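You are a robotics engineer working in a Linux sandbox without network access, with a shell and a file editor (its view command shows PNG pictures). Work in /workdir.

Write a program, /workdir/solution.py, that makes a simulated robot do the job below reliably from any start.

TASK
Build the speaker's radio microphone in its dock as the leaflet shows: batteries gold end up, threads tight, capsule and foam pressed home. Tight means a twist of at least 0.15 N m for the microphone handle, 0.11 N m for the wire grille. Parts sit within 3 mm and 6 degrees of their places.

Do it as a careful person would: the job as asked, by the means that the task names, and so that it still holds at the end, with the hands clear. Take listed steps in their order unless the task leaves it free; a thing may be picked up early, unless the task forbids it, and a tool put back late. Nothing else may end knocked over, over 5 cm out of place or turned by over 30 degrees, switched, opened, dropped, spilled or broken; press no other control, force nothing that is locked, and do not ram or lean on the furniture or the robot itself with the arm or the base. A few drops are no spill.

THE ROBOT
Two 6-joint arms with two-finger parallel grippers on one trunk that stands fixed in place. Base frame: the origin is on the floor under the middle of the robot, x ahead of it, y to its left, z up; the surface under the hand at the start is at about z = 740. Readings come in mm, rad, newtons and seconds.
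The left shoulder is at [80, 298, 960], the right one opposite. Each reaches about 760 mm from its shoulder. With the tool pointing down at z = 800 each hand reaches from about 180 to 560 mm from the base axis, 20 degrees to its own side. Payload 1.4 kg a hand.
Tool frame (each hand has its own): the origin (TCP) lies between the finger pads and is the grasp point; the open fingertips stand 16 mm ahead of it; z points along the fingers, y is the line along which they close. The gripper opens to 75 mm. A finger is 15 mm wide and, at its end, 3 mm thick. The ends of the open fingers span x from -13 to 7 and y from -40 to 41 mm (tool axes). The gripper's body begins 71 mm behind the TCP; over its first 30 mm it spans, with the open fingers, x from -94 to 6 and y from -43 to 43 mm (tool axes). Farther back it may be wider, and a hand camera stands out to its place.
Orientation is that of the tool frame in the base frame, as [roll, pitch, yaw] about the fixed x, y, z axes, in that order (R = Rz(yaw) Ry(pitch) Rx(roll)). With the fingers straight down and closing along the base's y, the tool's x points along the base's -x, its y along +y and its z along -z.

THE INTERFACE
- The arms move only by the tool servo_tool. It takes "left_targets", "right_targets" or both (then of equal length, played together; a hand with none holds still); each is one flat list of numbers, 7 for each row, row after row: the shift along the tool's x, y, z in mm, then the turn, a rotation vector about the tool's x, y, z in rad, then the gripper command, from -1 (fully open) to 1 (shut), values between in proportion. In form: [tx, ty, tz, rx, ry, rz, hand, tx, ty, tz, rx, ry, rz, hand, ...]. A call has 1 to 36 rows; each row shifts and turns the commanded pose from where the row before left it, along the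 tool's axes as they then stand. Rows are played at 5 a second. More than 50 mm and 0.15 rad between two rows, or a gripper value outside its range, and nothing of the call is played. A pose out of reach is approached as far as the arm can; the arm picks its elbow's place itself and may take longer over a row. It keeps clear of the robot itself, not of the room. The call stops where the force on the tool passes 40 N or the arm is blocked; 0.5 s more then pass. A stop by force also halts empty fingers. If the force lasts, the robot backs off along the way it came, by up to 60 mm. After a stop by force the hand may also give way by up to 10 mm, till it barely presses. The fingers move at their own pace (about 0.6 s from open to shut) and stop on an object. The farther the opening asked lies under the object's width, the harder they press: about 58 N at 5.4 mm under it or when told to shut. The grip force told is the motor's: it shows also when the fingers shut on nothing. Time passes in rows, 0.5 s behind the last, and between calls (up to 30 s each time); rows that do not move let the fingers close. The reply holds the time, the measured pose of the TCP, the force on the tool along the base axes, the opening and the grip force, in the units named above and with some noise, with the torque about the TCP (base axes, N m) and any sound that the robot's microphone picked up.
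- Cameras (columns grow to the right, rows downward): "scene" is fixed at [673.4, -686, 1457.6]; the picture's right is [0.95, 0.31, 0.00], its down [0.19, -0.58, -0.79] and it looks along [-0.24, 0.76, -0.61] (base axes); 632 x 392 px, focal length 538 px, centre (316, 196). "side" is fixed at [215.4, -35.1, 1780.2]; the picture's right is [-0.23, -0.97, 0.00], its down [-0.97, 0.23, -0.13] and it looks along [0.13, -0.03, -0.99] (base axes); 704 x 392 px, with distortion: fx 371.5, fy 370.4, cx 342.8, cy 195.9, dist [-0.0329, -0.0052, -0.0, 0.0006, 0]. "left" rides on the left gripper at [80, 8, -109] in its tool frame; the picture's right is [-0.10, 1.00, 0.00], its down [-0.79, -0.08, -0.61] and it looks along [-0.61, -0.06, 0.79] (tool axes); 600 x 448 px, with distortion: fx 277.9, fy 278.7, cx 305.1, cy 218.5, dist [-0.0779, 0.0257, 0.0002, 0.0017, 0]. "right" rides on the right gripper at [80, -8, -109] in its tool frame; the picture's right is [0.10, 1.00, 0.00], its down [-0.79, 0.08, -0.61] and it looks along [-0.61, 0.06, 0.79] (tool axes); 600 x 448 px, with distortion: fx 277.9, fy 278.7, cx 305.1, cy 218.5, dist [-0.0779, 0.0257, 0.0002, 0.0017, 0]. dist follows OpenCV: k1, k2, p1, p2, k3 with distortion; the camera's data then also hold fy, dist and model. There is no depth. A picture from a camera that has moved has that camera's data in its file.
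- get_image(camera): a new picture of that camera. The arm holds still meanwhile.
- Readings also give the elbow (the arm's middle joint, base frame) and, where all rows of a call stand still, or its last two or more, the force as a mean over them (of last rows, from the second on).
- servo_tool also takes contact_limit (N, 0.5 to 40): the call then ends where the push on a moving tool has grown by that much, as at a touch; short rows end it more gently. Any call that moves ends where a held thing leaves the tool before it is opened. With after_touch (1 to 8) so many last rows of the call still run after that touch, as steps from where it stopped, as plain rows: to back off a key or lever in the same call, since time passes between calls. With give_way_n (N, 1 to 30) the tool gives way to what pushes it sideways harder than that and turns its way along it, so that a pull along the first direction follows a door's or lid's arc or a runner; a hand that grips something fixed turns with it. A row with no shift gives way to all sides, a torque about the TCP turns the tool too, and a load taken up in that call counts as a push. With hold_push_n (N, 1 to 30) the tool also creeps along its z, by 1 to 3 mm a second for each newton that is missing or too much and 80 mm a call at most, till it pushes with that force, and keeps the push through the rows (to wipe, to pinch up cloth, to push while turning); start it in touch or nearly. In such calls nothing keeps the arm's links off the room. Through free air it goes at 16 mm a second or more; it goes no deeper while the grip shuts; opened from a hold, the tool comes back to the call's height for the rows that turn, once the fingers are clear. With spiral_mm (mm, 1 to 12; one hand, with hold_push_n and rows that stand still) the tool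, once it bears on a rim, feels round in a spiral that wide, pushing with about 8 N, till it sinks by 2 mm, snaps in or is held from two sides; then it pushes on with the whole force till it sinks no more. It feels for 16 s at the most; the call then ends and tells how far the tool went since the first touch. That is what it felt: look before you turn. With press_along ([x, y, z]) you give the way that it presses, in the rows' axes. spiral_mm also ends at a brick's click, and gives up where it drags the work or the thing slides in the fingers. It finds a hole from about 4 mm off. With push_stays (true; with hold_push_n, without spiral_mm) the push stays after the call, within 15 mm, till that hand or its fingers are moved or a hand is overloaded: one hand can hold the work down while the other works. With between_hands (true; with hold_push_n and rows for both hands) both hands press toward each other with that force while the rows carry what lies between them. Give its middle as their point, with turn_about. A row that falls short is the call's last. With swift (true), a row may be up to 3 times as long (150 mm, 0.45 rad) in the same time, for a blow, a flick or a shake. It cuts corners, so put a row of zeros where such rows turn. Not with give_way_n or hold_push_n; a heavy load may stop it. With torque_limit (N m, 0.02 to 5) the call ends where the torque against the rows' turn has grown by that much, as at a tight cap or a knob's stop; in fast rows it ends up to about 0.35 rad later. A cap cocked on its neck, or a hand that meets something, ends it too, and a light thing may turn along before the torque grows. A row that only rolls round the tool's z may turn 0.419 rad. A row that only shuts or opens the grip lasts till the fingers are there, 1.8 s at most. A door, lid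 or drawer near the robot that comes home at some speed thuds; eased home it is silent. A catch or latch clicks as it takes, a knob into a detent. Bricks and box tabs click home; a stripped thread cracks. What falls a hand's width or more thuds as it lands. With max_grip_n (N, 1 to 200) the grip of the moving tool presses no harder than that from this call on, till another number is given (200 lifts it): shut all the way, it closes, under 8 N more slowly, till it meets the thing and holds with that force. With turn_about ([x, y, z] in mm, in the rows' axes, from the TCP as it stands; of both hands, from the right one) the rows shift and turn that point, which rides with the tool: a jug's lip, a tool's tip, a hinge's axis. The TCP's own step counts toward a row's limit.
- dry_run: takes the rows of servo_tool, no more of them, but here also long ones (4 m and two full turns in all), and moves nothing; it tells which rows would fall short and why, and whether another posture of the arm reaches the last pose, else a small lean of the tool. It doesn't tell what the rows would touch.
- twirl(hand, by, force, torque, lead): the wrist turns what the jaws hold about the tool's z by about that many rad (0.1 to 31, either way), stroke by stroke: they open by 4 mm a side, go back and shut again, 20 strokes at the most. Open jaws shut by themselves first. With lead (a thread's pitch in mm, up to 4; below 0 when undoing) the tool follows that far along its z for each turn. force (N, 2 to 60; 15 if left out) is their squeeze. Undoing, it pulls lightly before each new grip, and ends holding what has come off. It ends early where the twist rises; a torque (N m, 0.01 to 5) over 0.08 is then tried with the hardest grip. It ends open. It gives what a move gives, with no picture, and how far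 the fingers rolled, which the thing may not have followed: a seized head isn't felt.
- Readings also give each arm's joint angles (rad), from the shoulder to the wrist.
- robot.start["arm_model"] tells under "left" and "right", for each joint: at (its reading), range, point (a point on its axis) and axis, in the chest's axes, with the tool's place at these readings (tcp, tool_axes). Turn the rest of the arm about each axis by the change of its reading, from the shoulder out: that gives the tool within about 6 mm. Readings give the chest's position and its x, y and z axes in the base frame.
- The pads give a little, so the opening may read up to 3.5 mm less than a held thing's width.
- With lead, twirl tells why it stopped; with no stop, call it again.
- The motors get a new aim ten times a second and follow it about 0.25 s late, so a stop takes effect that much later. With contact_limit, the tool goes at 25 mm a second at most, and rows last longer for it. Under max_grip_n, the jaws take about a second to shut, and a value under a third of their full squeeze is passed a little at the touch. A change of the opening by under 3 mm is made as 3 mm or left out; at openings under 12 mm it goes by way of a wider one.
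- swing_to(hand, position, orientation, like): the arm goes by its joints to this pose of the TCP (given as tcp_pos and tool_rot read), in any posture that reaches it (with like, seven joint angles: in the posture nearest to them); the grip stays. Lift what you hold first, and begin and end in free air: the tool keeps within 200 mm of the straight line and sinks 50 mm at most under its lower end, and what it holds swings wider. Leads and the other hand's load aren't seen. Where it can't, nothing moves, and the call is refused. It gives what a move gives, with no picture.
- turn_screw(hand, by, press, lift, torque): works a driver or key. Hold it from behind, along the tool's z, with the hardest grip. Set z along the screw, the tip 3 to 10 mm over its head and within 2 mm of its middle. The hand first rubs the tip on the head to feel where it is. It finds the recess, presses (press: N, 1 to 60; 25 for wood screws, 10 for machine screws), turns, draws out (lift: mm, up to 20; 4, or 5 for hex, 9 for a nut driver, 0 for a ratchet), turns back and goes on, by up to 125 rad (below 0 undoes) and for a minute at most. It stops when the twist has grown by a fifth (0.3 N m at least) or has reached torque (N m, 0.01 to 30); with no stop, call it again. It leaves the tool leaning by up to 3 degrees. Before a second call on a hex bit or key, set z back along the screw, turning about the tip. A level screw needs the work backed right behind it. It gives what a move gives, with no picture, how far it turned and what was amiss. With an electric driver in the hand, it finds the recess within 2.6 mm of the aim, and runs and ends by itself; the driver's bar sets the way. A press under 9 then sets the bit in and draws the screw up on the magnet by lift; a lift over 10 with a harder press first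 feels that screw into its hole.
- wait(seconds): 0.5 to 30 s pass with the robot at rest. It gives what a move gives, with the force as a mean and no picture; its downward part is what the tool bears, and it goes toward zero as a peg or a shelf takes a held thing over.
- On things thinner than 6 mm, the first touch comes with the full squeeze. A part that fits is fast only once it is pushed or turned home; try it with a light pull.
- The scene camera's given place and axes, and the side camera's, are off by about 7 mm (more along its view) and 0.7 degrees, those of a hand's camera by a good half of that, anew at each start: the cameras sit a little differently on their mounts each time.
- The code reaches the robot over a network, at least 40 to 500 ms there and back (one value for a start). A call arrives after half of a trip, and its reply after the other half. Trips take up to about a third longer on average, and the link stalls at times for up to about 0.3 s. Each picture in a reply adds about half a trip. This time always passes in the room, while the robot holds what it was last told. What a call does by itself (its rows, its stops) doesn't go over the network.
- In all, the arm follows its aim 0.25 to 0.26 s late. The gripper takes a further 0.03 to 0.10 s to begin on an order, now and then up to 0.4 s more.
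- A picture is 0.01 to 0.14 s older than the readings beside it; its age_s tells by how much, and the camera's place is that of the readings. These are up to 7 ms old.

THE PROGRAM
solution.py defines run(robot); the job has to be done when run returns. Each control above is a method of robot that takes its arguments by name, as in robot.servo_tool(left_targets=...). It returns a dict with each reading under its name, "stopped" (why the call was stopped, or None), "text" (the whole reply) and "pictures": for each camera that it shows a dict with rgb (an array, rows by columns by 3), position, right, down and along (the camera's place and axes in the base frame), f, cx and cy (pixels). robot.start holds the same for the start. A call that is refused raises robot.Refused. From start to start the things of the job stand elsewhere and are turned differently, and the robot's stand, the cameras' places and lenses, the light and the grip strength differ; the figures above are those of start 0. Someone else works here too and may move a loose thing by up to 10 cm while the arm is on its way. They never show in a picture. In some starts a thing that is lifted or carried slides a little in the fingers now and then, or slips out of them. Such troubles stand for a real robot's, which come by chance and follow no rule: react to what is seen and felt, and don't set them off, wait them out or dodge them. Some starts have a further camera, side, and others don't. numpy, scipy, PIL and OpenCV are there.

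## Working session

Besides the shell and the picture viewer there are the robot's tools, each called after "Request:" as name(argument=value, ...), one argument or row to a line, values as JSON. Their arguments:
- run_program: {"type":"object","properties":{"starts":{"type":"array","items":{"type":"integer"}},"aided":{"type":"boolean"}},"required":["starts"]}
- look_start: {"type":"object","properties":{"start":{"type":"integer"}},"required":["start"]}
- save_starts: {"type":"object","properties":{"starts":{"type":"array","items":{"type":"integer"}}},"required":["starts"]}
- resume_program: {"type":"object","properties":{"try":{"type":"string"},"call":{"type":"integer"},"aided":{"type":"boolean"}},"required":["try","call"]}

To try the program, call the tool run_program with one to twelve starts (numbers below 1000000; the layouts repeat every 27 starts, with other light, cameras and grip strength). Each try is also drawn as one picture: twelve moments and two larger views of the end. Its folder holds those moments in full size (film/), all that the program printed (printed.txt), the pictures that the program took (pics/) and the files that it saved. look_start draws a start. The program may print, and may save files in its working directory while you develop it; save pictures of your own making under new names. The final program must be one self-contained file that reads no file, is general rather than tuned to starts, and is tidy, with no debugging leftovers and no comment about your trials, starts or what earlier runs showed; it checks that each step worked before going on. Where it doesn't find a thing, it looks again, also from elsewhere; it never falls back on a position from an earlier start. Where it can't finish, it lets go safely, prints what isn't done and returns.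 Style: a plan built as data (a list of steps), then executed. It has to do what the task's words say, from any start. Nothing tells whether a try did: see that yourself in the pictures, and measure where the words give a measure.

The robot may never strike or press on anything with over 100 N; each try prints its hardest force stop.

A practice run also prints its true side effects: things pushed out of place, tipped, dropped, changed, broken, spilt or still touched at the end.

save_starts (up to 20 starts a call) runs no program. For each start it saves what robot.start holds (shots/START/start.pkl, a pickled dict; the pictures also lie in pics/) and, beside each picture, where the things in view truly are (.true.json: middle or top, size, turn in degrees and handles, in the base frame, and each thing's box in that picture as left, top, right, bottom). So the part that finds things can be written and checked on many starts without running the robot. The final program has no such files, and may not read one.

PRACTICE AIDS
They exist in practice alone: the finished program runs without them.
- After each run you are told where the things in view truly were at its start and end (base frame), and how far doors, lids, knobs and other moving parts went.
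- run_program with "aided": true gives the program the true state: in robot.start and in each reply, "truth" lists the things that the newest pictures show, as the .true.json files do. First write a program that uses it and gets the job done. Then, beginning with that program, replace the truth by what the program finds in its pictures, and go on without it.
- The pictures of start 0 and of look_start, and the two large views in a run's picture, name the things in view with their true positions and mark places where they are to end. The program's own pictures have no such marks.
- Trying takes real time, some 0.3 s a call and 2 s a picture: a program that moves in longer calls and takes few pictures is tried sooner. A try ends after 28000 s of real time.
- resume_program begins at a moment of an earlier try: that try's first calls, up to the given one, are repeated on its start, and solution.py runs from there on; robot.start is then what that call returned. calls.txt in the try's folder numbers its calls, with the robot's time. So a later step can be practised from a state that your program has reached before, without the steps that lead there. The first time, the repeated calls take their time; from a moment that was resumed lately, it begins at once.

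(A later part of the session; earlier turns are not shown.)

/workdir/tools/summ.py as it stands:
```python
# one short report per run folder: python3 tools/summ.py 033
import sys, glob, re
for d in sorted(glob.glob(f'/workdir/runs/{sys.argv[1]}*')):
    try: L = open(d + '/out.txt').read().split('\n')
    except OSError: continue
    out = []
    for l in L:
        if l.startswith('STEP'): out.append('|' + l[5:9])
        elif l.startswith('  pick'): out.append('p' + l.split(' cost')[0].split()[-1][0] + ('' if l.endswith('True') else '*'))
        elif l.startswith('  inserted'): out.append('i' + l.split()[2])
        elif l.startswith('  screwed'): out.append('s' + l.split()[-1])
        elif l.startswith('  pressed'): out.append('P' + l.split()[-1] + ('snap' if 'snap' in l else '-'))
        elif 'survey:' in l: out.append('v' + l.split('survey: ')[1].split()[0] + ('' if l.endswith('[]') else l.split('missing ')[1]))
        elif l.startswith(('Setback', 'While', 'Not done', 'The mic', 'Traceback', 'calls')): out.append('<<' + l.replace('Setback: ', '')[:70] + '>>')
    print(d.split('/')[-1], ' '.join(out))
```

Request:
run_program(
  starts=[108,109,110,112,113,116,117,120],
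  aided=true,
)

```text
start 108: the program ran to its end; ended at 934 s after 454 calls; force stops 0; side effects: none; picture: runs/051_start108/film.png
truly, at the start (base frame, mm): microphone dock middle [540.0, 181.0, 755.0], turned -76.0 degrees; battery barrel middle [540.0, 29.0, 778.0], turned 96.0 degrees; slim battery middle [343.0, -102.0, 765.0], turned -70.0 degrees; slim battery middle [450.0, 1.0, 765.0], turned -135.0 degrees; six-sided ring middle [479.0, 62.0, 744.0], turned -8.0 degrees; channel ring middle [532.0, -67.0, 744.0], turned -72.0 degrees; microphone handle middle [303.0, 207.0, 760.0], turned -19.0 degrees; microphone capsule middle [517.0, -128.0, 751.0], turned -98.0 degrees; wire grille middle [310.0, 61.0, 766.0], turned -78.0 degrees; foam windscreen middle [322.0, -190.0, 763.0], turned -180.0 degrees; folded blue t-shirt middle [390.0, -437.0, 769.0], turned -89.0 degrees; folded blue t-shirt middle [385.0, -435.0, 749.0], turned -91.0 degrees; cell holder middle [398.0, 213.0, 753.0], turned -90.0 degrees; pizza box inner wall middle [426.0, 468.0, 741.0], turned to 0.0 degrees (shut 90.0, open 0.0); pizza box left front ear middle [314.0, 524.0, 741.0], turned to -0.0 degrees (shut 90.0, open 0.0); pizza box wall top middle [426.0, 496.0, 741.0], turned to -0.0 degrees (shut 90.0, open 0.0)
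truly, at the end (base frame, mm): microphone dock middle [387.0, 375.0, 755.0], turned 14.0 degrees; battery barrel middle [387.0, 375.0, 788.0], turned -168.0 degrees; slim battery middle [379.0, 374.0, 813.0], turned 73.0 degrees; slim battery middle [395.0, 376.0, 813.0], turned 159.0 degrees; six-sided ring middle [387.0, 376.0, 897.0], turned -23.0 degrees; channel ring middle [387.0, 375.0, 906.0], turned -49.0 degrees; microphone handle middle [387.0, 375.0, 867.0], turned -114.0 degrees; microphone capsule middle [387.0, 375.0, 927.0], turned 99.0 degrees; wire grille middle [387.0, 375.0, 937.0], turned 6.0 degrees; foam windscreen middle [387.0, 375.0, 948.0], turned 113.0 degrees; pizza box left front ear middle [314.0, 524.0, 741.0], turned to -0.0 degrees (shut 90.0, open 0.0); folded blue t-shirt middle [390.0, -437.0, 769.0], turned -89.0 degrees; folded blue t-shirt middle [385.0, -435.0, 749.0], turned -91.0 degrees; pizza box left side middle [314.0, 641.0, 741.0], turned to 0.0 degrees (shut 90.0, open 0.0); pizza box wall top middle [426.0, 496.0, 741.0], turned to -0.0 degrees (shut 90.0, open 0.0); pizza box inner wall middle [426.0, 468.0, 741.0], turned to 0.0 degrees (shut 90.0, open 0.0)
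truly, parts that move: pizza box inner wall turns from 90 (shut) to 0 (open) degrees: 0 at the start, 0 to 0 on the way, 0 at the end; pizza box left front ear turns from 90 (shut) to 0 (open) degrees: -0 at the start, -0 to -0 on the way, -0 at the end; pizza box wall top turns from 90 (shut) to 0 (open) degrees: -0 at the start, -0 to -0 on the way, -0 at the end; pizza box front wall turns from 90 (shut) to 0 (open) degrees: -0 at the start, -0 to -0 on the way, -0 at the end; pizza box left side turns from 90 (shut) to 0 (open) degrees: 0 at the start, 0 to 0 on the way, 0 at the end; pizza box right front ear turns from 90 (shut) to 0 (open) degrees: -0 at the start, -0 to -0 on the way, -0 at the end
Setback: the left arm was stopped: stopped in row 7 (left hand): the held thing left the tool; the commanded pose is now the measured one.
Setback: a fingertip reaches too far into the ring.
The microphone is built.

start 109: the program ran to its end; ended at 757 s after 422 calls; force stops 0; side effects: none; picture: runs/051_start109/film.png
truly, at the start (base frame, mm): microphone dock middle [669.0, -142.0, 755.0], turned -149.0 degrees; battery barrel middle [555.0, 180.0, 778.0], turned -165.0 degrees; slim battery middle [394.0, -258.0, 765.0], turned 100.0 degrees; slim battery middle [550.0, -275.0, 765.0], turned 34.0 degrees; six-sided ring middle [649.0, 67.0, 744.0], turned -90.0 degrees; channel ring middle [514.0, -145.0, 744.0], turned 77.0 degrees; microphone handle middle [438.0, -104.0, 760.0], turned 70.0 degrees; microphone capsule middle [419.0, 59.0, 751.0], turned 176.0 degrees; wire grille middle [496.0, -307.0, 766.0], turned 2.0 degrees; foam windscreen middle [681.0, -325.0, 763.0], turned -81.0 degrees; pizza box left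 front ear middle [415.0, 374.0, 741.0], turned to -0.0 degrees (shut 90.0, open 0.0); pizza box left side middle [415.0, 491.0, 741.0], turned to 0.0 degrees (shut 90.0, open 0.0); pizza box front wall middle [526.0, 374.0, 741.0], turned to -0.0 degrees (shut 90.0, open 0.0); pizza box left back ear middle [415.0, 607.0, 741.0], turned to 0.0 degrees (shut 90.0, open 0.0); pizza box wall top middle [526.0, 346.0, 741.0], turned to -0.0 degrees (shut 90.0, open 0.0); pizza box inner wall middle [526.0, 318.0, 741.0], turned to 0.0 degrees (shut 90.0, open 0.0)
truly, at the end (base frame, mm): microphone dock middle [406.0, -333.0, 755.0], turned -111.0 degrees; battery barrel middle [406.0, -333.0, 788.0], turned 67.0 degrees; slim battery middle [403.0, -340.0, 813.0], turned -22.0 degrees; slim battery middle [410.0, -326.0, 813.0], turned -63.0 degrees; six-sided ring middle [406.0, -333.0, 897.0], turned -109.0 degrees; channel ring middle [407.0, -333.0, 906.0], turned 148.0 degrees; microphone handle middle [406.0, -333.0, 867.0], turned -128.0 degrees; microphone capsule middle [406.0, -333.0, 927.0], turned 118.0 degrees; wire grille middle [406.0, -333.0, 937.0], turned 175.0 degrees; foam windscreen middle [406.0, -333.0, 948.0], turned -57.0 degrees; pizza box left side middle [415.0, 491.0, 741.0], turned to 0.0 degrees (shut 90.0, open 0.0); pizza box left front ear middle [415.0, 374.0, 741.0], turned to -0.0 degrees (shut 90.0, open 0.0); folded blue t-shirt middle [489.0, -587.0, 769.0], turned -89.0 degrees; folded blue t-shirt middle [485.0, -585.0, 749.0], turned -91.0 degrees; pizza box middle [526.0, 491.0, 741.0], turned 0.0 degrees; pizza box front wall middle [526.0, 374.0, 741.0], turned to -0.0 degrees (shut 90.0, open 0.0)
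truly, parts that move: pizza box left front ear turns from 90 (shut) to 0 (open) degrees: -0 at the start, -0 to -0 on the way, -0 at the end; pizza box left side turns from 90 (shut) to 0 (open) degrees: 0 at the start, 0 to 0 on the way, 0 at the end; pizza box front wall turns from 90 (shut) to 0 (open) degrees: -0 at the start, -0 to -0 on the way, -0 at the end; pizza box left back ear turns from 90 (shut) to 0 (open) degrees: 0 at the start, 0 to 0 on the way, 0 at the end; pizza box wall top turns from 90 (shut) to 0 (open) degrees: -0 at the start, -0 to -0 on the way, -0 at the end; pizza box inner wall turns from 90 (shut) to 0 (open) degrees: 0 at the start, 0 to 0 on the way, 0 at the end; pizza box right front ear turns from 90 (shut) to 0 (open) degrees: -0 at the start, -0 to -0 on the way, -0 at the end
The microphone is built.

start 110: the program ran to its end; ended at 868 s after 435 calls; force stops 0; side effects: none; picture: runs/051_start110/film.png
truly, at the start (base frame, mm): microphone dock middle [537.0, 32.0, 755.0], turned -91.0 degrees; battery barrel middle [578.0, 260.0, 778.0], turned -24.0 degrees; slim battery middle [567.0, 140.0, 765.0], turned 146.0 degrees; slim battery middle [375.0, 132.0, 765.0], turned 78.0 degrees; six-sided ring middle [522.0, -103.0, 744.0], turned -81.0 degrees; channel ring middle [397.0, -170.0, 744.0], turned 46.0 degrees; microphone handle middle [403.0, 45.0, 760.0], turned 26.0 degrees; microphone capsule middle [652.0, 73.0, 751.0], turned -160.0 degrees; wire grille middle [376.0, -88.0, 766.0], turned 79.0 degrees; foam windscreen middle [625.0, -82.0, 763.0], turned 50.0 degrees; cell holder middle [448.0, 213.0, 753.0], turned -90.0 degrees; capsule holder middle [448.0, -72.0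, 748.0], turned -90.0 degrees; folded blue t-shirt middle [439.0, -437.0, 769.0], turned -89.0 degrees; folded blue t-shirt middle [435.0, -435.0, 749.0], turned -91.0 degrees; pizza box inner wall middle [476.0, 468.0, 741.0], turned to 0.0 degrees (shut 90.0, open 0.0); pizza box wall top middle [476.0, 496.0, 741.0], turned to -0.0 degrees (shut 90.0, open 0.0)
truly, at the end (base frame, mm): microphone dock middle [390.0, 374.0, 755.0], turned 76.0 degrees; battery barrel middle [390.0, 374.0, 788.0], turned 74.0 degrees; slim battery middle [392.0, 382.0, 813.0], turned -58.0 degrees; slim battery middle [387.0, 367.0, 813.0], turned 166.0 degrees; six-sided ring middle [390.0, 374.0, 897.0], turned -85.0 degrees; channel ring middle [390.0, 374.0, 906.0], turned 151.0 degrees; microphone handle middle [390.0, 374.0, 867.0], turned 83.0 degrees; microphone capsule middle [390.0, 374.0, 927.0], turned 87.0 degrees; wire grille middle [390.0, 374.0, 937.0], turned -62.0 degrees; foam windscreen middle [390.0, 374.0, 948.0], turned 25.0 degrees; pizza box left front ear middle [365.0, 524.0, 741.0], turned to -0.0 degrees (shut 90.0, open 0.0); folded blue t-shirt middle [439.0, -437.0, 769.0], turned -89.0 degrees; folded blue t-shirt middle [435.0, -435.0, 749.0], turned -91.0 degrees; pizza box left side middle [365.0, 641.0, 741.0], turned to 0.0 degrees (shut 90.0, open 0.0); pizza box inner wall middle [476.0, 468.0, 741.0], turned to 0.0 degrees (shut 90.0, open 0.0); pizza box wall top middle [476.0, 496.0, 741.0], turned to -0.0 degrees (shut 90.0, open 0.0)
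truly, parts that move: pizza box inner wall turns from 90 (shut) to 0 (open) degrees: 0 at the start, 0 to 0 on the way, 0 at the end; pizza box wall top turns from 90 (shut) to 0 (open) degrees: -0 at the start, -0 to -0 on the way, -0 at the end; pizza box left front ear turns from 90 (shut) to 0 (open) degrees: -0 at the start, -0 to -0 on the way, -0 at the end; pizza box front wall turns from 90 (shut) to 0 (open) degrees: -0 at the start, -0 to -0 on the way, -0 at the end; pizza box left side turns from 90 (shut) to 0 (open) degrees: 0 at the start, 0 to 0 on the way, 0 at the end; pizza box right front ear turns from 90 (shut) to 0 (open) degrees: -0 at the start, -0 to -0 on the way, -0 at the end
The microphone is built.

start 112: the program ran to its end; ended at 1153 s after 625 calls; force stops 0; side effects: none; picture: runs/051_start112/film.png
truly, at the start (base frame, mm): microphone dock middle [445.0, 105.0, 755.0], turned 48.0 degrees; battery barrel middle [373.0, 247.0, 778.0], turned 11.0 degrees; slim battery middle [241.0, 347.0, 765.0], turned 112.0 degrees; slim battery middle [311.0, 23.0, 765.0], turned 101.0 degrees; six-sided ring middle [283.0, 88.0, 744.0], turned -131.0 degrees; channel ring middle [214.0, 172.0, 744.0], turned 46.0 degrees; microphone handle middle [485.0, 281.0, 760.0], turned -6.0 degrees; microphone capsule middle [388.0, -64.0, 751.0], turned 21.0 degrees; wire grille middle [551.0, -174.0, 766.0], turned -55.0 degrees; foam windscreen middle [215.0, -20.0, 763.0], turned 146.0 degrees; capsule holder middle [298.0, -72.0, 748.0], turned -90.0 degrees; cell holder middle [298.0, 213.0, 753.0], turned -90.0 degrees; pizza box inner wall middle [326.0, 468.0, 741.0], turned to 0.0 degrees (shut 90.0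, open 0.0); pizza box wall top middle [326.0, 496.0, 741.0], turned to -0.0 degrees (shut 90.0, open 0.0); pizza box front wall middle [326.0, 524.0, 741.0], turned to -0.0 degrees (shut 90.0, open 0.0); pizza box left front ear middle [215.0, 524.0, 741.0], turned to -0.0 degrees (shut 90.0, open 0.0)
truly, at the end (base frame, mm): microphone dock middle [336.0, 377.0, 755.0], turned 86.0 degrees; battery barrel middle [336.0, 377.0, 788.0], turned 85.0 degrees; slim battery middle [337.0, 385.0, 813.0], turned 152.0 degrees; slim battery middle [334.0, 369.0, 813.0], turned -177.0 degrees; six-sided ring middle [336.0, 376.0, 897.0], turned -89.0 degrees; channel ring middle [335.0, 376.0, 906.0], turned -11.0 degrees; microphone handle middle [336.0, 377.0, 867.0], turned -107.0 degrees; microphone capsule middle [336.0, 377.0, 927.0], turned 105.0 degrees; wire grille middle [336.0, 377.0, 937.0], turned -165.0 degrees; foam windscreen middle [336.0, 377.0, 948.0], turned 65.0 degrees; folded blue t-shirt middle [289.0, -437.0, 769.0], turned -89.0 degrees; folded blue t-shirt middle [285.0, -435.0, 749.0], turned -91.0 degrees; pizza box left front ear middle [215.0, 524.0, 741.0], turned to -0.0 degrees (shut 90.0, open 0.0); pizza box wall top middle [326.0, 496.0, 741.0], turned to -0.0 degrees (shut 90.0, open 0.0); pizza box inner wall middle [326.0, 468.0, 741.0], turned to 0.0 degrees (shut 90.0, open 0.0); pizza box front wall middle [326.0, 524.0, 741.0], turned to -0.0 degrees (shut 90.0, open 0.0)
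truly, parts that move: pizza box inner wall turns from 90 (shut) to 0 (open) degrees: 0 at the start, 0 to 0 on the way, 0 at the end; pizza box wall top turns from 90 (shut) to 0 (open) degrees: -0 at the start, -0 to -0 on the way, -0 at the end; pizza box front wall turns from 90 (shut) to 0 (open) degrees: -0 at the start, -0 to -0 on the way, -0 at the end; pizza box left front ear turns from 90 (shut) to 0 (open) degrees: -0 at the start, -0 to -0 on the way, -0 at the end; pizza box right front ear turns from 90 (shut) to 0 (open) degrees: -0 at the start, -0 to -0 on the way, -0 at the end; pizza box left side turns from 90 (shut) to 0 (open) degrees: 0 at the start, 0 to 0 on the way, 0 at the end; pizza box right side turns from 90 (shut) to 0 (open) degrees: 0 at the start, 0 to 0 on the way, 0 at the end
Setback: the dock is not where it should be.
Setback: the left arm was stopped: stopped in row 6 (left hand): the held thing left the tool; the commanded pose is now the measured one.
Setback: the grille is not where it should be.
The microphone is built.

start 113: the program ran to its end; ended at 1273 s after 597 calls; force stops 0; side effects: none; picture: runs/051_start113/film.png
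truly, at the start (base frame, mm): microphone dock middle [400.0, -102.0, 755.0], turned 90.0 degrees; battery barrel middle [321.0, 184.0, 778.0], turned 43.0 degrees; slim battery middle [603.0, 69.0, 765.0], turned 13.0 degrees; slim battery middle [479.0, 49.0, 765.0], turned 160.0 degrees; six-sided ring middle [545.0, 180.0, 744.0], turned 138.0 degrees; channel ring middle [601.0, -130.0, 744.0], turned 60.0 degrees; microphone handle middle [573.0, -63.0, 760.0], turned 55.0 degrees; microphone capsule middle [549.0, 58.0, 751.0], turned -102.0 degrees; wire grille middle [547.0, -209.0, 766.0], turned -123.0 degrees; foam windscreen middle [559.0, -335.0, 763.0], turned 13.0 degrees; cell holder middle [398.0, 63.0, 753.0], turned -90.0 degrees; capsule holder middle [398.0, -222.0, 748.0], turned -90.0 degrees; pizza box inner wall middle [426.0, 318.0, 741.0], turned to 0.0 degrees (shut 90.0, open 0.0); pizza box wall top middle [426.0, 346.0, 741.0], turned to -0.0 degrees (shut 90.0, open 0.0); pizza box left front ear middle [315.0, 374.0, 741.0], turned to -0.0 degrees (shut 90.0, open 0.0); pizza box front wall middle [426.0, 374.0, 741.0], turned to -0.0 degrees (shut 90.0, open 0.0)
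truly, at the end (base frame, mm): microphone dock middle [333.0, -85.0, 755.0], turned 116.0 degrees; battery barrel middle [333.0, -85.0, 788.0], turned -66.0 degrees; slim battery middle [336.0, -92.0, 813.0], turned -19.0 degrees; slim battery middle [330.0, -78.0, 813.0], turned 112.0 degrees; six-sided ring middle [333.0, -85.0, 897.0], turned -33.0 degrees; channel ring middle [333.0, -85.0, 906.0], turned -3.0 degrees; microphone handle middle [333.0, -85.0, 867.0], turned 58.0 degrees; microphone capsule middle [333.0, -85.0, 927.0], turned -140.0 degrees; wire grille middle [333.0, -85.0, 937.0], turned 106.0 degrees; foam windscreen middle [333.0, -85.0, 948.0], turned 24.0 degrees; pizza box left side middle [315.0, 491.0, 741.0], turned to 0.0 degrees (shut 90.0, open 0.0); pizza box left front ear middle [315.0, 374.0, 741.0], turned to -0.0 degrees (shut 90.0, open 0.0); pizza box left back ear middle [315.0, 607.0, 741.0], turned to 0.0 degrees (shut 90.0, open 0.0); folded blue t-shirt middle [389.0, -587.0, 769.0], turned -89.0 degrees; folded blue t-shirt middle [385.0, -585.0, 749.0], turned -91.0 degrees; pizza box middle [426.0, 491.0, 741.0], turned 0.0 degrees
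truly, parts that move: pizza box inner wall turns from 90 (shut) to 0 (open) degrees: 0 at the start, 0 to 0 on the way, 0 at the end; pizza box wall top turns from 90 (shut) to 0 (open) degrees: -0 at the start, -0 to -0 on the way, -0 at the end; pizza box left front ear turns from 90 (shut) to 0 (open) degrees: -0 at the start, -0 to -0 on the way, -0 at the end; pizza box front wall turns from 90 (shut) to 0 (open) degrees: -0 at the start, -0 to -0 on the way, -0 at the end; pizza box left side turns from 90 (shut) to 0 (open) degrees: 0 at the start, 0 to 0 on the way, 0 at the end; pizza box right front ear turns from 90 (shut) to 0 (open) degrees: -0 at the start, -0 to -0 on the way, -0 at the end; pizza box left back ear turns from 90 (shut) to 0 (open) degrees: 0 at the start, 0 to 0 on the way, 0 at the end; pizza box right side turns from 90 (shut) to 0 (open) degrees: 0 at the start, 0 to 0 on the way, 0 at the end
Setback: the channel ring is not where it should be.
Setback: the grille is not where it should be.
The microphone is built.

start 116: the program ran to its end; ended at 1053 s after 583 calls; force stops 0; side effects: none; picture: runs/051_start116/film.png
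truly, at the start (base frame, mm): microphone dock middle [412.0, 84.0, 755.0], turned 96.0 degrees; battery barrel middle [510.0, 72.0, 778.0], turned -91.0 degrees; slim battery middle [332.0, -41.0, 765.0], turned 50.0 degrees; slim battery middle [498.0, 226.0, 765.0], turned -16.0 degrees; six-sided ring middle [571.0, 331.0, 744.0], turned 148.0 degrees; channel ring middle [627.0, -7.0, 744.0], turned 49.0 degrees; microphone handle middle [413.0, 411.0, 760.0], turned 168.0 degrees; microphone capsule middle [604.0, -75.0, 751.0], turned -109.0 degrees; wire grille middle [391.0, -129.0, 766.0], turned 130.0 degrees; foam windscreen middle [594.0, 79.0, 763.0], turned 3.0 degrees; folded blue t-shirt middle [389.0, -387.0, 769.0], turned -89.0 degrees; folded blue t-shirt middle [385.0, -385.0, 749.0], turned -91.0 degrees; cell holder middle [398.0, 263.0, 753.0], turned -90.0 degrees; pizza box inner wall middle [426.0, 518.0, 741.0], turned to 0.0 degrees (shut 90.0, open 0.0); pizza box left front ear middle [315.0, 574.0, 741.0], turned to -0.0 degrees (shut 90.0, open 0.0); capsule holder middle [398.0, -22.0, 748.0], turned -90.0 degrees
truly, at the end (base frame, mm): microphone dock middle [338.0, 93.0, 755.0], turned 173.0 degrees; battery barrel middle [338.0, 94.0, 788.0], turned -8.0 degrees; slim battery middle [346.0, 92.0, 813.0], turned 34.0 degrees; six-sided ring middle [338.0, 94.0, 897.0], turned 164.0 degrees; channel ring middle [338.0, 94.0, 906.0], turned 164.0 degrees; microphone handle middle [338.0, 94.0, 867.0], turned 158.0 degrees; microphone capsule middle [338.0, 94.0, 927.0], turned 15.0 degrees; wire grille middle [338.0, 94.0, 937.0], turned -74.0 degrees; foam windscreen middle [338.0, 94.0, 948.0], turned -3.0 degrees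; pizza box left front ear middle [315.0, 574.0, 741.0], turned to -0.0 degrees (shut 90.0, open 0.0); folded blue t-shirt middle [389.0, -387.0, 769.0], turned -89.0 degrees; folded blue t-shirt middle [385.0, -385.0, 749.0], turned -91.0 degrees; pizza box inner wall middle [426.0, 518.0, 741.0], turned to 0.0 degrees (shut 90.0, open 0.0); pizza box wall top middle [426.0, 546.0, 741.0], turned to -0.0 degrees (shut 90.0, open 0.0); pizza box left side middle [315.0, 691.0, 741.0], turned to 0.0 degrees (shut 90.0, open 0.0); pizza box front wall middle [426.0, 574.0, 741.0], turned to -0.0 degrees (shut 90.0, open 0.0)
truly, parts that move: pizza box inner wall turns from 90 (shut) to 0 (open) degrees: 0 at the start, 0 to 0 on the way, 0 at the end; pizza box left front ear turns from 90 (shut) to 0 (open) degrees: -0 at the start, -0 to -0 on the way, -0 at the end; pizza box wall top turns from 90 (shut) to 0 (open) degrees: -0 at the start, -0 to -0 on the way, -0 at the end; pizza box front wall turns from 90 (shut) to 0 (open) degrees: -0 at the start, -0 to -0 on the way, -0 at the end; pizza box left side turns from 90 (shut) to 0 (open) degrees: 0 at the start, 0 to 0 on the way, 0 at the end; pizza box right front ear turns from 90 (shut) to 0 (open) degrees: -0 at the start, -0 to -0 on the way, -0 at the end
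Setback: the right arm was stopped: stopped in row 8 (right hand): the held thing left the tool; the commanded pose is now the measured one.
Setback: the capsule is not where it should be.
The microphone is built.

start 117: the program ran to its end; ended at 973 s after 461 calls; force stops 0; side effects: none; picture: runs/051_start117/film.png
truly, at the start (base frame, mm): microphone dock middle [478.0, -66.0, 755.0], turned -176.0 degrees; battery barrel middle [331.0, 242.0, 778.0], turned 42.0 degrees; slim battery middle [437.0, -189.0, 765.0], turned -153.0 degrees; slim battery middle [568.0, -75.0, 765.0], turned -150.0 degrees; six-sided ring middle [528.0, 63.0, 744.0], turned 75.0 degrees; channel ring middle [307.0, -12.0, 744.0], turned -76.0 degrees; microphone handle middle [476.0, 194.0, 760.0], turned -67.0 degrees; microphone capsule middle [590.0, -159.0, 751.0], turned 86.0 degrees; wire grille middle [303.0, -272.0, 766.0], turned -32.0 degrees; foam windscreen middle [475.0, -286.0, 763.0], turned 20.0 degrees; cell holder middle [348.0, 113.0, 753.0], turned -90.0 degrees; capsule holder middle [348.0, -172.0, 748.0], turned -90.0 degrees; pizza box inner wall middle [376.0, 368.0, 741.0], turned to 0.0 degrees (shut 90.0, open 0.0); pizza box wall top middle [376.0, 396.0, 741.0], turned to -0.0 degrees (shut 90.0, open 0.0); pizza box left front ear middle [265.0, 424.0, 741.0], turned to -0.0 degrees (shut 90.0, open 0.0); pizza box front wall middle [376.0, 424.0, 741.0], turned to -0.0 degrees (shut 90.0, open 0.0)
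truly, at the end (base frame, mm): microphone dock middle [364.0, -85.0, 755.0], turned -78.0 degrees; battery barrel middle [364.0, -85.0, 788.0], turned 101.0 degrees; slim battery middle [365.0, -93.0, 813.0], turned -53.0 degrees; slim battery middle [363.0, -77.0, 813.0], turned -108.0 degrees; six-sided ring middle [364.0, -85.0, 897.0], turned -152.0 degrees; channel ring middle [364.0, -84.0, 906.0], turned -79.0 degrees; microphone handle middle [364.0, -85.0, 867.0], turned 172.0 degrees; microphone capsule middle [364.0, -85.0, 927.0], turned 130.0 degrees; wire grille middle [364.0, -85.0, 937.0], turned 69.0 degrees; foam windscreen middle [364.0, -85.0, 948.0], turned -88.0 degrees; folded blue t-shirt middle [339.0, -537.0, 769.0], turned -89.0 degrees; pizza box left side middle [265.0, 541.0, 741.0], turned to 0.0 degrees (shut 90.0, open 0.0); pizza box left front ear middle [265.0, 424.0, 741.0], turned to -0.0 degrees (shut 90.0, open 0.0); folded blue t-shirt middle [335.0, -535.0, 749.0], turned -91.0 degrees; pizza box middle [376.0, 541.0, 741.0], turned 0.0 degrees; pizza box front wall middle [376.0, 424.0, 741.0], turned to -0.0 degrees (shut 90.0, open 0.0)
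truly, parts that move: pizza box inner wall turns from 90 (shut) to 0 (open) degrees: 0 at the start, 0 to 0 on the way, 0 at the end; pizza box wall top turns from 90 (shut) to 0 (open) degrees: -0 at the start, -0 to -0 on the way, -0 at the end; pizza box left front ear turns from 90 (shut) to 0 (open) degrees: -0 at the start, -0 to -0 on the way, -0 at the end; pizza box front wall turns from 90 (shut) to 0 (open) degrees: -0 at the start, -0 to -0 on the way, -0 at the end; pizza box right front ear turns from 90 (shut) to 0 (open) degrees: -0 at the start, -0 to -0 on the way, -0 at the end; pizza box left side turns from 90 (shut) to 0 (open) degrees: 0 at the start, 0 to 0 on the way, 0 at the end; pizza box left back ear turns from 90 (shut) to 0 (open) degrees: 0 at the start, 0 to 0 on the way, 0 at the end
Setback: the six-sided ring cannot be put there as it is held.
Setback: the six-sided ring was missed.
The microphone is built.

start 120: the program ran to its end; ended at 742 s after 387 calls; force stops 0; side effects: none; picture: runs/051_start120/film.png
truly, at the start (base frame, mm): microphone dock middle [342.0, -58.0, 755.0], turned 110.0 degrees; battery barrel middle [311.0, 130.0, 778.0], turned -52.0 degrees; slim battery middle [483.0, -138.0, 765.0], turned 104.0 degrees; slim battery middle [520.0, -113.0, 765.0], turned 78.0 degrees; six-sided ring middle [551.0, 45.0, 744.0], turned 132.0 degrees; channel ring middle [472.0, 53.0, 744.0], turned 50.0 degrees; microphone handle middle [343.0, 207.0, 760.0], turned -171.0 degrees; microphone capsule middle [475.0, -209.0, 751.0], turned -87.0 degrees; wire grille middle [464.0, -45.0, 766.0], turned -30.0 degrees; foam windscreen middle [466.0, -271.0, 763.0], turned 89.0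 degrees; capsule holder middle [398.0, -172.0, 748.0], turned -90.0 degrees; cell holder middle [398.0, 113.0, 753.0], turned -90.0 degrees; pizza box inner wall middle [426.0, 368.0, 741.0], turned to 0.0 degrees (shut 90.0, open 0.0); pizza box left front ear middle [315.0, 424.0, 741.0], turned to -0.0 degrees (shut 90.0, open 0.0); pizza box wall top middle [426.0, 396.0, 741.0], turned to -0.0 degrees (shut 90.0, open 0.0); folded blue t-shirt middle [389.0, -537.0, 769.0], turned -89.0 degrees
truly, at the end (base frame, mm): microphone dock middle [341.0, -57.0, 755.0], turned 108.0 degrees; battery barrel middle [341.0, -57.0, 787.0], turned 109.0 degrees; slim battery middle [343.0, -65.0, 813.0], turned -139.0 degrees; slim battery middle [339.0, -49.0, 813.0], turned 137.0 degrees; six-sided ring middle [341.0, -58.0, 897.0], turned 108.0 degrees; channel ring middle [341.0, -57.0, 906.0], turned -158.0 degrees; microphone handle middle [341.0, -57.0, 867.0], turned 105.0 degrees; microphone capsule middle [341.0, -57.0, 927.0], turned -134.0 degrees; wire grille middle [341.0, -57.0, 937.0], turned 47.0 degrees; foam windscreen middle [341.0, -57.0, 948.0], turned -74.0 degrees; folded blue t-shirt middle [389.0, -537.0, 769.0], turned -89.0 degrees; pizza box left side middle [315.0, 541.0, 741.0], turned to 0.0 degrees (shut 90.0, open 0.0); pizza box left front ear middle [315.0, 424.0, 741.0], turned to -0.0 degrees (shut 90.0, open 0.0); folded blue t-shirt middle [385.0, -535.0, 749.0], turned -91.0 degrees; pizza box left back ear middle [315.0, 657.0, 741.0], turned to 0.0 degrees (shut 90.0, open 0.0); pizza box middle [426.0, 541.0, 741.0], turned 0.0 degrees
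truly, parts that move: pizza box inner wall turns from 90 (shut) to 0 (open) degrees: 0 at the start, 0 to 0 on the way, 0 at the end; pizza box left front ear turns from 90 (shut) to 0 (open) degrees: -0 at the start, -0 to -0 on the way, -0 at the end; pizza box wall top turns from 90 (shut) to 0 (open) degrees: -0 at the start, -0 to -0 on the way, -0 at the end; pizza box front wall turns from 90 (shut) to 0 (open) degrees: -0 at the start, -0 to -0 on the way, -0 at the end; pizza box right front ear turns from 90 (shut) to 0 (open) degrees: -0 at the start, -0 to -0 on the way, -0 at the end; pizza box left side turns from 90 (shut) to 0 (open) degrees: 0 at the start, 0 to 0 on the way, 0 at the end; pizza box left back ear turns from 90 (shut) to 0 (open) degrees: 0 at the start, 0 to 0 on the way, 0 at the end
The microphone is built.
```

```bash
cd /workdir; python3 tools/summ.py 051 | cut -c1-700
```

```text
051_start108 v14 |dock pl <<the left arm was stopped: stopped in row 7 (left hand): the held thing>> v3 |dock pl |barr pl i5 |batt pl i7 |batt pl i9 |hand pl* pl i5 s12.7 |six- pl <<a fingertip reaches too far into the ring.>> v6 |six- pl <<a fingertip reaches too far into the ring.>> v3 |six- pl i6 iT7 |chan pl i8 |caps pl i4 P22snap |gril pl i9 s12.7 |foam pl i11 P16snap <<The microphone is built.>> <<calls 455 cpu 183>>
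051_start109 v14 |dock pr |barr pl* pr i8 |batt pr i4 |batt pr i10 |hand pr i9 s12.8 |six- pl* pr i8 |chan pr i9 |caps pr i6 P24snap |gril pr i8 s12.7 |foam pr i9 P14snap <<The microphone is built.>> <<calls 423 cpu 139>>
051_start110 v14 |dock pl |barr pl i5 |batt pl i6 |batt pl i5 |hand pl i10 s13.0 |six- pr* pl i7 |chan pl i7 |caps pl* pl i9 P22snap |gril pl i5 s12.6 |foam pr* pl i11 P14snap <<The microphone is built.>> <<calls 436 cpu 153>>
051_start112 v14 |dock pl <<the dock is not where it should be.>> v3 |dock pl |barr pl i5 |batt pl i5 |batt pl i4 |hand pl i5 s12.7 |six- pl i8 |chan pl i9 |caps pl i6 P25snap |gril pr* pl <<the left arm was stopped: stopped in row 6 (left hand): the held thing>> v45 |gril pl <<the left arm was stopped: stopped in row 5 (left hand): the held thing>> v3 |gril pr* pl <<the grille is not where it should be.>> <<the grille is not where it should be.>> v6 |gril pl i7 s12.7 |foam pl i16 P17- <<The microphone is built.>> <<calls 626 cpu 263>>
051_start113 v14 |dock pr pr |barr pl i10 |batt pl i7 |batt pl i6 |hand pl i5 s12.8 |six- pl i6 |chan pr <<the channel ring is not where it should be.>> v3 |chan pr i7 |caps pl i4 P15snap |gril pr i70 <<the grille is not where it should be.>> <<the grille is not where it should be.>> v20 |gril pr* <<the grille is not where it should be.>> v3 |gril pr* pl i14 s12.6 |foam pr i15 P15snap <<The microphone is built.>> <<calls 598 cpu 255>>
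051_start116 v14 |dock pl |barr pl i5 |batt pl i6 |batt pl i6 |hand pl i16 s12.5 |six- pl i36 |chan pl* pl i7 |caps pr* <<the right arm was stopped: stopped in row 8 (right hand): the held thi>> v3 |caps pr i4 P15snap <<the capsule is not where it should be.>> v44['capsule'] |caps P14- |gril pl i9 s12.7 |foam pl i12 P17snap <<The microphone is built.>> <<calls 584 cpu 244>>
051_start117 v14 |dock pr |barr pl i6 |batt pr i4 |batt pr i7 |hand pl i14 s12.9 |six- pl <<the six-sided ring cannot be put there as it is held.>> v6 |six- pl <<the six-sided ring cannot be put there as it is held.>> v6['capsule holder'] |six- pr <<the six-sided ring was missed.>> v3['capsule holder'] |six- pl i3 |chan pr i5 |caps pr i12 P24snap |gril pr i10 s12.7 |foam pr i12 P14snap <<The microphone is built.>> <<calls 462 cpu 150>>
051_start120 v14 |dock |barr pl i7 |batt pr i7 |batt pr i10 |hand pl i7 s13.3 |six- pl i4 iT11 |chan pl i6 |caps pr i6 P18snap |gril pr i10 s13.2 |foam pr i9 P20snap <<The microphone is built.>> <<calls 388 cpu 130>>
```

```bash
cd /workdir; for s in 108 113 117; do echo == $s; grep -v checkpoint runs/051_start$s/out.txt | cut -c1-170 | grep -B5 -A1 '^Setback' | grep -v '^--'; done
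```

```text
== 108
STEP dock
  pick dock left cost 0.9 opening 75 direct True
  [33] l w75.0 dock:0.79/538/1.0 est [526.9 172.4 754.7] t0.1 y104 | [540.0, 181.0, 755.0] t0 y-76.0 z[740.0, 770.0]
  [37] l w75.0 dock:0.70/589/0.9 est [526.9 172.4 754.7] t0.1 y104 | [540.0, 181.0, 755.0] t0 y-76.0 z[740.0, 770.0]
   [39] stopped: stopped in row 7 (left hand): the held thing left the tool; the commanded pose is now the measured one
Setback: the left arm was stopped: stopped in row 7 (left hand): the held thing left the tool; the commanded pose is now the measured one.
  [41] review at [array([540.3, 166.2, 760. ])]
STEP six-sided ring
  pick six-sided ring left cost 1.0 opening 28 direct True
  [204] l w28.3 six-sid:0.92/210/0.9 est [464.7  54.6 744. ] t0.3 y-8 | [479.0, 62.0, 744.0] t0 y-8.0 z[740.0, 749.0]
  [207] l w28.3 six-sid:0.89/229/0.9 est [464.7  54.6 744. ] t0.3 y-8 | [479.0, 62.0, 744.0] t0 y-8.0 z[740.0, 749.0]
  [212] l w7.8 six-sid:0.86/182/0.7 est [465.8  55.7 785.2] t0.7 y-8 | [480.0, 63.0, 786.0] t0 y-7.0 z[781.0, 790.0]
Setback: a fingertip reaches too far into the ring.
  [215] l w7.8 six-sid:0.88/183/0.7 est [498.2 239.6 785.4] t0.0 y-30 | [512.0, 246.0, 786.0] t1 y-29.0 z[781.0, 792.0]
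STEP six-sided ring
  pick six-sided ring left cost 1.0 opening 28 direct True
  [237] l w32.8 six-sid:0.84/223/1.0 est [500.5 241.3 744. ] t0.2 y-29 | [515.0, 248.0, 744.0] t0 y-29.0 z[740.0, 749.0]
  [240] l w29.7 six-sid:0.86/227/0.8 est [500.5 241.3 744. ] t0.2 y-29 | [515.0, 248.0, 744.0] t0 y-29.0 z[740.0, 749.0]
  [243] l w8.4 six-sid:0.87/186/0.7 est [500.7 241.5 783.9] t1.0 y-29 | [515.0, 248.0, 784.0] t0 y-29.0 z[780.0, 789.0]
Setback: a fingertip reaches too far into the ring.
  [246] l w8.4 six-sid:0.87/186/0.7 est [500.9 241.4 785.3] t0.5 y-30 | [515.0, 248.0, 787.0] t1 y-29.0 z[782.0, 792.0]
== 113
  [193] l w6.6 six-sid:0.83/194/0.7 dock:0.71/277/0.7 est [335.8 -80.4 927.6] t0.4 y-150 | [331.0, -84.0, 927.0] t1 y-31.0 z[922.0, 932.0]
  inserted after 6 calls at [-0.3  0.  22.9]
STEP channel ring
  pick channel ring right cost 6.6 opening 60 direct True
  [205] r w59.1 channel:0.00/195/1.0 est [ 606.7 -120.4  743.8] t0.3 y0 | [533.0, -116.0, 744.0] t0 y62.0 z[740.0, 749.0]
Setback: the channel ring is not where it should be.
  [206] review at [array([ 606.7, -120.4,  743.8])]
  [326] r w45.1 grille:0.38/106/0.9 dock:0.29/88/0.2 est [338.5 -82.4 957.8] t1.6 y-42 | [337.0, -89.0, 967.0] t73 y44.0 z[931.0, 1003.0]
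  [331] r w45.1 grille:0.36/107/0.9 dock:0.28/88/0.2 est [338.7 -82.3 958.1] t1.6 y-42 | [337.0, -89.0, 967.0] t73 y44.0 z[931.0, 1003.0]
  [336] r w45.1 grille:0.42/104/0.9 dock:0.30/88/0.2 est [338.6 -82.1 958. ] t1.7 y-42 | [337.0, -89.0, 967.0] t73 y44.0 z[931.0, 1003.0]
  [349] r w45.1 grille:0.20/105/0.9 dock:0.20/97/0.2 est [339.9 -82.2 957.3] t2.1 y-42 | [338.0, -89.0, 967.0] t73 y44.0 z[931.0, 1003.0]
  inserted after 70 calls at [ 3.9 -2.1 20. ]
Setback: the grille is not where it should be.
  [353] r w45.1 grille:0.38/104/0.9 est [ 366.9 -311.1  796.1] t2.3 y149 | [355.0, -314.0, 805.0] t71 y-126.0 z[770.0, 841.0]
  [356] r w45.1 grille:0.55/115/0.9 dock:0.87/74/0.1 est [ 369.4 -318.4  770. ] t0.0 y150 | [356.0, -320.0, 779.0] t71 y-125.0 z[743.0, 815.0]
  [359] r w45.1 grille:0.49/118/0.9 dock:0.88/78/0.1 est [ 367.2 -317.8  770.1] t0.3 y150 | [354.0, -320.0, 779.0] t70 y-124.0 z[743.0, 816.0]
  [367] r w63.3 grille:0.00/104/1.0 est [ 367. -317.  766.] t0.0 y150 | [407.0, -359.0, 766.0] t140 y-120.0 z[725.0, 807.0]
Setback: the grille is not where it should be.
  [368] review at [array([ 367., -317.,  766.]), array([342. , -82.7, 760. ])]
  [437] r w66.8 grille:0.66/142/1.0 est [ 415.7 -353.9  765.3] t140.8 y-50 | [407.0, -359.0, 766.0] t140 y-120.0 z[725.0, 807.0]
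  [440] r w47.2 grille:0.66/136/1.0 est [ 415.1 -353.8  829.1] t141.0 y-50 | [406.0, -359.0, 830.0] t140 y-120.0 z[788.0, 871.0]
  [443] r w47.2 grille:0.72/137/1.0 est [ 404.5 -213.2  815.6] t83.8 y-83 | [398.0, -219.0, 816.0] t83 y-3.0 z[780.0, 852.0]
  [448] r w47.2 grille:0.78/136/1.0 dock:0.51/37/0.1 est [ 403.9 -213.6  781.9] t83.6 y-87 | [398.0, -219.0, 782.0] t83 y-3.0 z[746.0, 818.0]
  [456] r w63.0 grille:0.02/98/1.0 est [ 403.9 -214.5  778.1] t83.5 y-87 | [392.0, -267.0, 766.0] t159 y30.0 z[729.0, 802.0]
Setback: the grille is not where it should be.
  [457] review at [array([ 403.9, -214.5,  778.1])]
== 117
STEP six-sided ring
  pick six-sided ring left cost 5.0 opening 28 direct True
  [187] l w28.3 six-sid:0.90/207/1.0 est [534.8  67.1 743.9] t0.2 y15 | [528.0, 63.0, 744.0] t0 y75.0 z[740.0, 749.0]
  [191] l w28.3 six-sid:0.88/210/0.9 est [534.8  67.2 743.9] t0.2 y15 | [528.0, 63.0, 744.0] t0 y75.0 z[740.0, 749.0]
  [198] l w7.2 six-sid:0.89/172/0.8 est [533.6  67.9 780. ] t1.2 y11 | [527.0, 65.0, 781.0] t1 y70.0 z[776.0, 786.0]
Setback: the six-sided ring cannot be put there as it is held.
  [201] l w7.2 six-sid:0.88/174/0.8 est [467.7 221.8 786.6] t0.1 y75 | [462.0, 218.0, 787.0] t0 y134.0 z[783.0, 792.0]
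STEP six-sided ring
  pick six-sided ring left cost 5.1 opening 28 direct True
  [221] l w30.0 six-sid:0.86/220/1.0 est [461.8 223.9 743.9] t0.2 y75 | [457.0, 220.0, 744.0] t0 y135.0 z[740.0, 749.0]
  [224] l w27.0 six-sid:0.81/206/0.8 est [461.8 223.9 743.9] t0.2 y75 | [457.0, 220.0, 744.0] t0 y135.0 z[740.0, 749.0]
  [227] l w7.3 six-sid:0.88/172/0.8 est [463.3 224.4 784. ] t1.3 y70 | [458.0, 221.0, 785.0] t1 y129.0 z[780.0, 789.0]
Setback: the six-sided ring cannot be put there as it is held.
  [230] l w7.3 six-sid:0.92/172/0.8 est [461.6  78.7 785.6] t0.6 y120 | [454.0, 76.0, 787.0] t1 y179.0 z[782.0, 791.0]
  [248] survey: 6 views, missing ['capsule holder']
STEP six-sided ring
  pick six-sided ring right cost 1.4 opening 28 direct True
  [251] r w28.2 six-sid:0.85/214/1.0 est [459.2  80.4 744. ] t0.2 y120 | [452.0, 78.0, 744.0] t0 y179.0 z[740.0, 749.0]
  [255] r w28.2 six-sid:0.82/227/0.9 est [459.1  80.3 744. ] t0.2 y120 | [452.0, 78.0, 744.0] t0 y179.0 z[740.0, 749.0]
Setback: the six-sided ring was missed.
  [262] review at [array([459.1,  80.3, 744. ])]
```

```bash
cd /workdir; grep -v checkpoint runs/051_start113/out.txt | cut -c1-170 | sed -n '/STEP grille/,/inserted/p' | head -24; grep -v checkpoint runs/051_start112/out.txt | cut -c1-170 | sed -n '/STEP grille/,$p' | head -52
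```

```text
STEP grille
  pick grille right cost 4.9 opening 67 direct True
  [270] r w67.9 grille:0.49/144/1.0 est [ 559.5 -204.6  765.1] t74.5 y151 | [547.0, -209.0, 766.0] t0 y-123.0 z[740.0, 792.0]
  [273] r w67.9 grille:0.40/120/1.0 est [ 559.5 -204.6  765.1] t74.5 y151 | [547.0, -209.0, 766.0] t0 y-123.0 z[740.0, 792.0]
  [276] r w46.5 grille:0.54/110/0.9 est [ 557.5 -205.6  823.3] t74.1 y153 | [544.0, -211.0, 822.0] t1 y-124.0 z[796.0, 848.0]
  [279] r w46.5 grille:0.46/111/0.9 dock:0.46/138/0.4 est [335.  -73.5 984.9] t1.0 y-42 | [334.0, -80.0, 991.0] t74 y46.0 z[957.0, 1024.0]
  insert grille tip [ 9.5  1.  12.4] slant 30
  [281] r w46.5 grille:0.44/111/0.9 dock:0.43/130/0.3 est [335.6 -80.7 975.1] t0.1 y-42 | [334.0, -87.0, 981.0] t75 y46.0 z[948.0, 1014.0]
  [286] r w46.5 grille:0.42/111/0.9 dock:0.24/83/0.2 est [340.9 -82.2 961.1] t2.1 y-42 | [339.0, -88.0, 968.0] t76 y46.0 z[935.0, 1001.0]
  [291] r w45.5 grille:0.42/109/0.9 dock:0.11/81/0.2 est [340.6 -83.7 958.2] t2.2 y-42 | [339.0, -90.0, 967.0] t75 y44.0 z[932.0, 1002.0]
  [296] r w45.5 grille:0.38/109/0.9 dock:0.23/78/0.2 est [340.8 -84.1 958.2] t2.3 y-42 | [339.0, -90.0, 967.0] t76 y44.0 z[932.0, 1002.0]
  [306] r w45.5 grille:0.41/109/0.9 dock:0.28/85/0.2 est [339.8 -82.  958.2] t2.0 y-42 | [338.0, -88.0, 967.0] t74 y44.0 z[932.0, 1003.0]
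  [311] r w45.5 grille:0.43/110/0.9 dock:0.26/85/0.2 est [339.8 -82.  958.2] t2.1 y-42 | [338.0, -89.0, 967.0] t74 y44.0 z[932.0, 1003.0]
  [316] r w45.5 grille:0.41/109/0.9 dock:0.28/85/0.2 est [339.9 -82.  958.2] t2.1 y-42 | [338.0, -89.0, 967.0] t74 y44.0 z[932.0, 1003.0]
  [326] r w45.1 grille:0.38/106/0.9 dock:0.29/88/0.2 est [338.5 -82.4 957.8] t1.6 y-42 | [337.0, -89.0, 967.0] t73 y44.0 z[931.0, 1003.0]
  [331] r w45.1 grille:0.36/107/0.9 dock:0.28/88/0.2 est [338.7 -82.3 958.1] t1.6 y-42 | [337.0, -89.0, 967.0] t73 y44.0 z[931.0, 1003.0]
  [336] r w45.1 grille:0.42/104/0.9 dock:0.30/88/0.2 est [338.6 -82.1 958. ] t1.7 y-42 | [337.0, -89.0, 967.0] t73 y44.0 z[931.0, 1003.0]
  [349] r w45.1 grille:0.20/105/0.9 dock:0.20/97/0.2 est [339.9 -82.2 957.3] t2.1 y-42 | [338.0, -89.0, 967.0] t73 y44.0 z[931.0, 1003.0]
  inserted after 70 calls at [ 3.9 -2.1 20. ]
STEP grille
  pick grille right cost 15.3 opening 67 direct False
  [434] r w66.8 grille:0.66/116/1.0 est [ 415.6 -353.8  765.4] t140.7 y-50 | [407.0, -359.0, 766.0] t140 y-120.0 z[725.0, 807.0]
  [437] r w66.8 grille:0.66/142/1.0 est [ 415.7 -353.9  765.3] t140.8 y-50 | [407.0, -359.0, 766.0] t140 y-120.0 z[725.0, 807.0]
  [440] r w47.2 grille:0.66/136/1.0 est [ 415.1 -353.8  829.1] t141.0 y-50 | [406.0, -359.0, 830.0] t140 y-120.0 z[788.0, 871.0]
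STEP grille
  pick grille right cost 8.1 opening 67 direct False
  [256] r w67.0 grille:0.83/126/1.0 est [ 537.5 -176.5  765.9] t0.1 y-0 | [551.0, -174.0, 766.0] t0 y-55.0 z[740.0, 792.0]
  [261] r w67.0 grille:0.72/153/1.0 est [ 537.4 -176.5  765.9] t0.1 y-0 | [551.0, -174.0, 766.0] t0 y-55.0 z[740.0, 792.0]
  [264] r w46.8 grille:0.65/141/0.9 est [ 536.2 -176.4  821.3] t0.2 y0 | [550.0, -175.0, 821.0] t0 y-54.0 z[795.0, 847.0]
  [266] r w45.9 grille:0.63/133/0.9 est [385.  -90.9 805.2] t0.3 y-90 | [402.0, -87.0, 804.0] t2 y-139.0 z[777.0, 831.0]
  [269] r w45.9 grille:0.61/133/0.9 dock:None est [385.1 -89.6 770.1] t0.2 y-90 | [402.0, -86.0, 769.0] t2 y-139.0 z[742.0, 797.0]
  [274] r w62.8 grille:0.69/120/1.0 est [387.1 -89.  766. ] t0.1 y-90 | [403.0, -86.0, 766.0] t0 y-139.0 z[740.0, 792.0]
  pick grille left cost 1.0 opening 67 direct True
  [277] l w67.7 grille:0.94/126/1.0 est [387.3 -89.  765.9] t0.0 y-90 | [403.0, -86.0, 766.0] t0 y-139.0 z[740.0, 792.0]
  [280] l w67.7 grille:0.88/160/1.0 est [387.2 -89.  766. ] t0.1 y-90 | [403.0, -86.0, 766.0] t0 y-139.0 z[740.0, 792.0]
   [282] stopped: stopped in row 6 (left hand): the held thing left the tool; the commanded pose is now the measured one
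Setback: the left arm was stopped: stopped in row 6 (left hand): the held thing left the tool; the commanded pose is now the measured one.
  [284] review at [array([389.5, -89.4, 760. ])]
  [432] survey: 45 views, missing []
STEP grille
  pick grille left cost 5.0 opening 67 direct True
  [435] l w67.0 grille:0.84/161/1.0 est [ 305.2 -209.   763.4] t77.8 y62 | [320.0, -206.0, 764.0] t78 y163.0 z[725.0, 803.0]
  [438] l w67.0 grille:0.84/125/1.0 est [ 305.8 -207.7  763.4] t77.7 y56 | [320.0, -206.0, 764.0] t78 y163.0 z[725.0, 803.0]
   [443] stopped: stopped in row 5 (left hand): the held thing left the tool; the commanded pose is now the measured one
Setback: the left arm was stopped: stopped in row 5 (left hand): the held thing left the tool; the commanded pose is now the measured one.
  [445] review at [array([ 307.1, -206.9,  760. ])]
  [459] survey: 3 views, missing []
STEP grille
  pick grille right cost 15.9 opening 67 direct False
  [461] r w67.0 grille:0.67/204/1.0 est [ 309.6 -157.   765.8] t157.7 y-29 | [325.0, -153.0, 766.0] t159 y-146.0 z[730.0, 802.0]
  [464] r w67.0 grille:0.71/235/1.0 est [ 309.6 -157.   765.8] t157.6 y-29 | [325.0, -153.0, 766.0] t159 y-146.0 z[730.0, 802.0]
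  [468] r w46.6 grille:0.47/224/1.0 est [ 308.8 -155.6  823.3] t157.8 y-29 | [325.0, -153.0, 823.0] t159 y-146.0 z[787.0, 860.0]
  [473] r w46.6 grille:0.41/225/0.9 est [282.8 -79.5 818.7] t83.0 y25 | [299.0, -77.0, 817.0] t84 y-178.0 z[786.0, 849.0]
  [479] r w46.6 grille:0.45/225/0.9 dock:None est [282.2 -78.4 782.8] t82.7 y26 | [298.0, -76.0, 782.0] t84 y-179.0 z[750.0, 814.0]
  [484] r w63.5 grille:0.62/288/1.0 est [281.8 -73.9 778.1] t84.1 y22 | [299.0, -73.0, 779.0] t88 y-177.0 z[750.0, 808.0]
  pick grille left cost 5.5 opening 67 direct True
  [487] l w67.3 grille:0.82/155/1.0 est [282.9 -78.1 778.2] t84.0 y20 | [299.0, -73.0, 779.0] t88 y-177.0 z[750.0, 808.0]
  [488] l w67.3 grille:0.78/157/1.0 est [283.2 -77.7 778.2] t84.0 y21 | [299.0, -73.0, 779.0] t88 y-177.0 z[750.0, 808.0]
  [493] l w67.3 grille:0.59/109/0.9 est [283.  -78.  778.3] t84.0 y20 | [299.0, -73.0, 779.0] t88 y-177.0 z[750.0, 808.0]
  [496] l w46.1 grille:0.52/111/0.9 est [282.  -76.5 828.9] t83.4 y22 | [298.0, -69.0, 831.0] t93 y-179.0 z[800.0, 861.0]
  [502] l w44.8 grille:0.27/102/0.8 dock:0.91/81/0.2 est [321.1 371.4 983.1] t0.7 y85 | [338.0, 374.0, 991.0] t13 y-154.0 z[958.0, 1024.0]
Setback: the grille is not where it should be.
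  [508] l w44.8 grille:0.28/100/0.8 est [400.2 161.5 808.7] t1.0 y90 | [417.0, 164.0, 818.0] t14 y-149.0 z[784.0, 851.0]
Setback: the grille is not where it should be.
  [516] l w63.7 grille:0.81/86/1.0 est [404.3 157.8 766. ] t0.0 y90 | [422.0, 159.0, 766.0] t0 y-148.0 z[740.0, 792.0]
  [516] review at [array([404.3, 157.8, 766. ]), array([321.8, 369.9, 760. ])]
  [528] survey: 6 views, missing []
STEP grille
  pick grille left cost 1.0 opening 67 direct True
  [530] l w67.9 grille:0.75/128/1.0 est [403.5 157.1 765.7] t0.2 y90 | [422.0, 159.0, 766.0] t0 y-148.0 z[740.0, 792.0]
  [533] l w67.9 grille:0.53/162/1.0 est [403.5 157.1 765.7] t0.2 y90 | [422.0, 159.0, 766.0] t0 y-148.0 z[740.0, 792.0]
  [536] l w46.1 grille:0.63/146/0.9 est [403.8 157.6 819.5] t0.3 y90 | [421.0, 160.0, 819.0] t0 y-149.0 z[793.0, 845.0]
  [538] l w45.7 grille:0.58/143/0.9 dock:0.72/265/0.7 est [316.9 373.8 983.5] t0.1 y84 | [336.0, 376.0, 984.0] t2 y-155.0 z[956.0, 1011.0]
  insert grille tip [-0.4  1.   9.8] slant 0
  [542] l w45.7 grille:0.60/143/0.9 dock:0.68/268/0.7 est [316.  374.1 974.6] t0.2 y84 | [335.0, 376.0, 974.0] t2 y-155.0 z[947.0, 1002.0]
  [544] l w45.7 grille:0.59/143/0.9 dock:0.70/286/0.7 est [316.5 375.3 949.7] t0.3 y84 | [335.0, 377.0, 950.0] t2 y-155.0 z[923.0, 977.0]
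```

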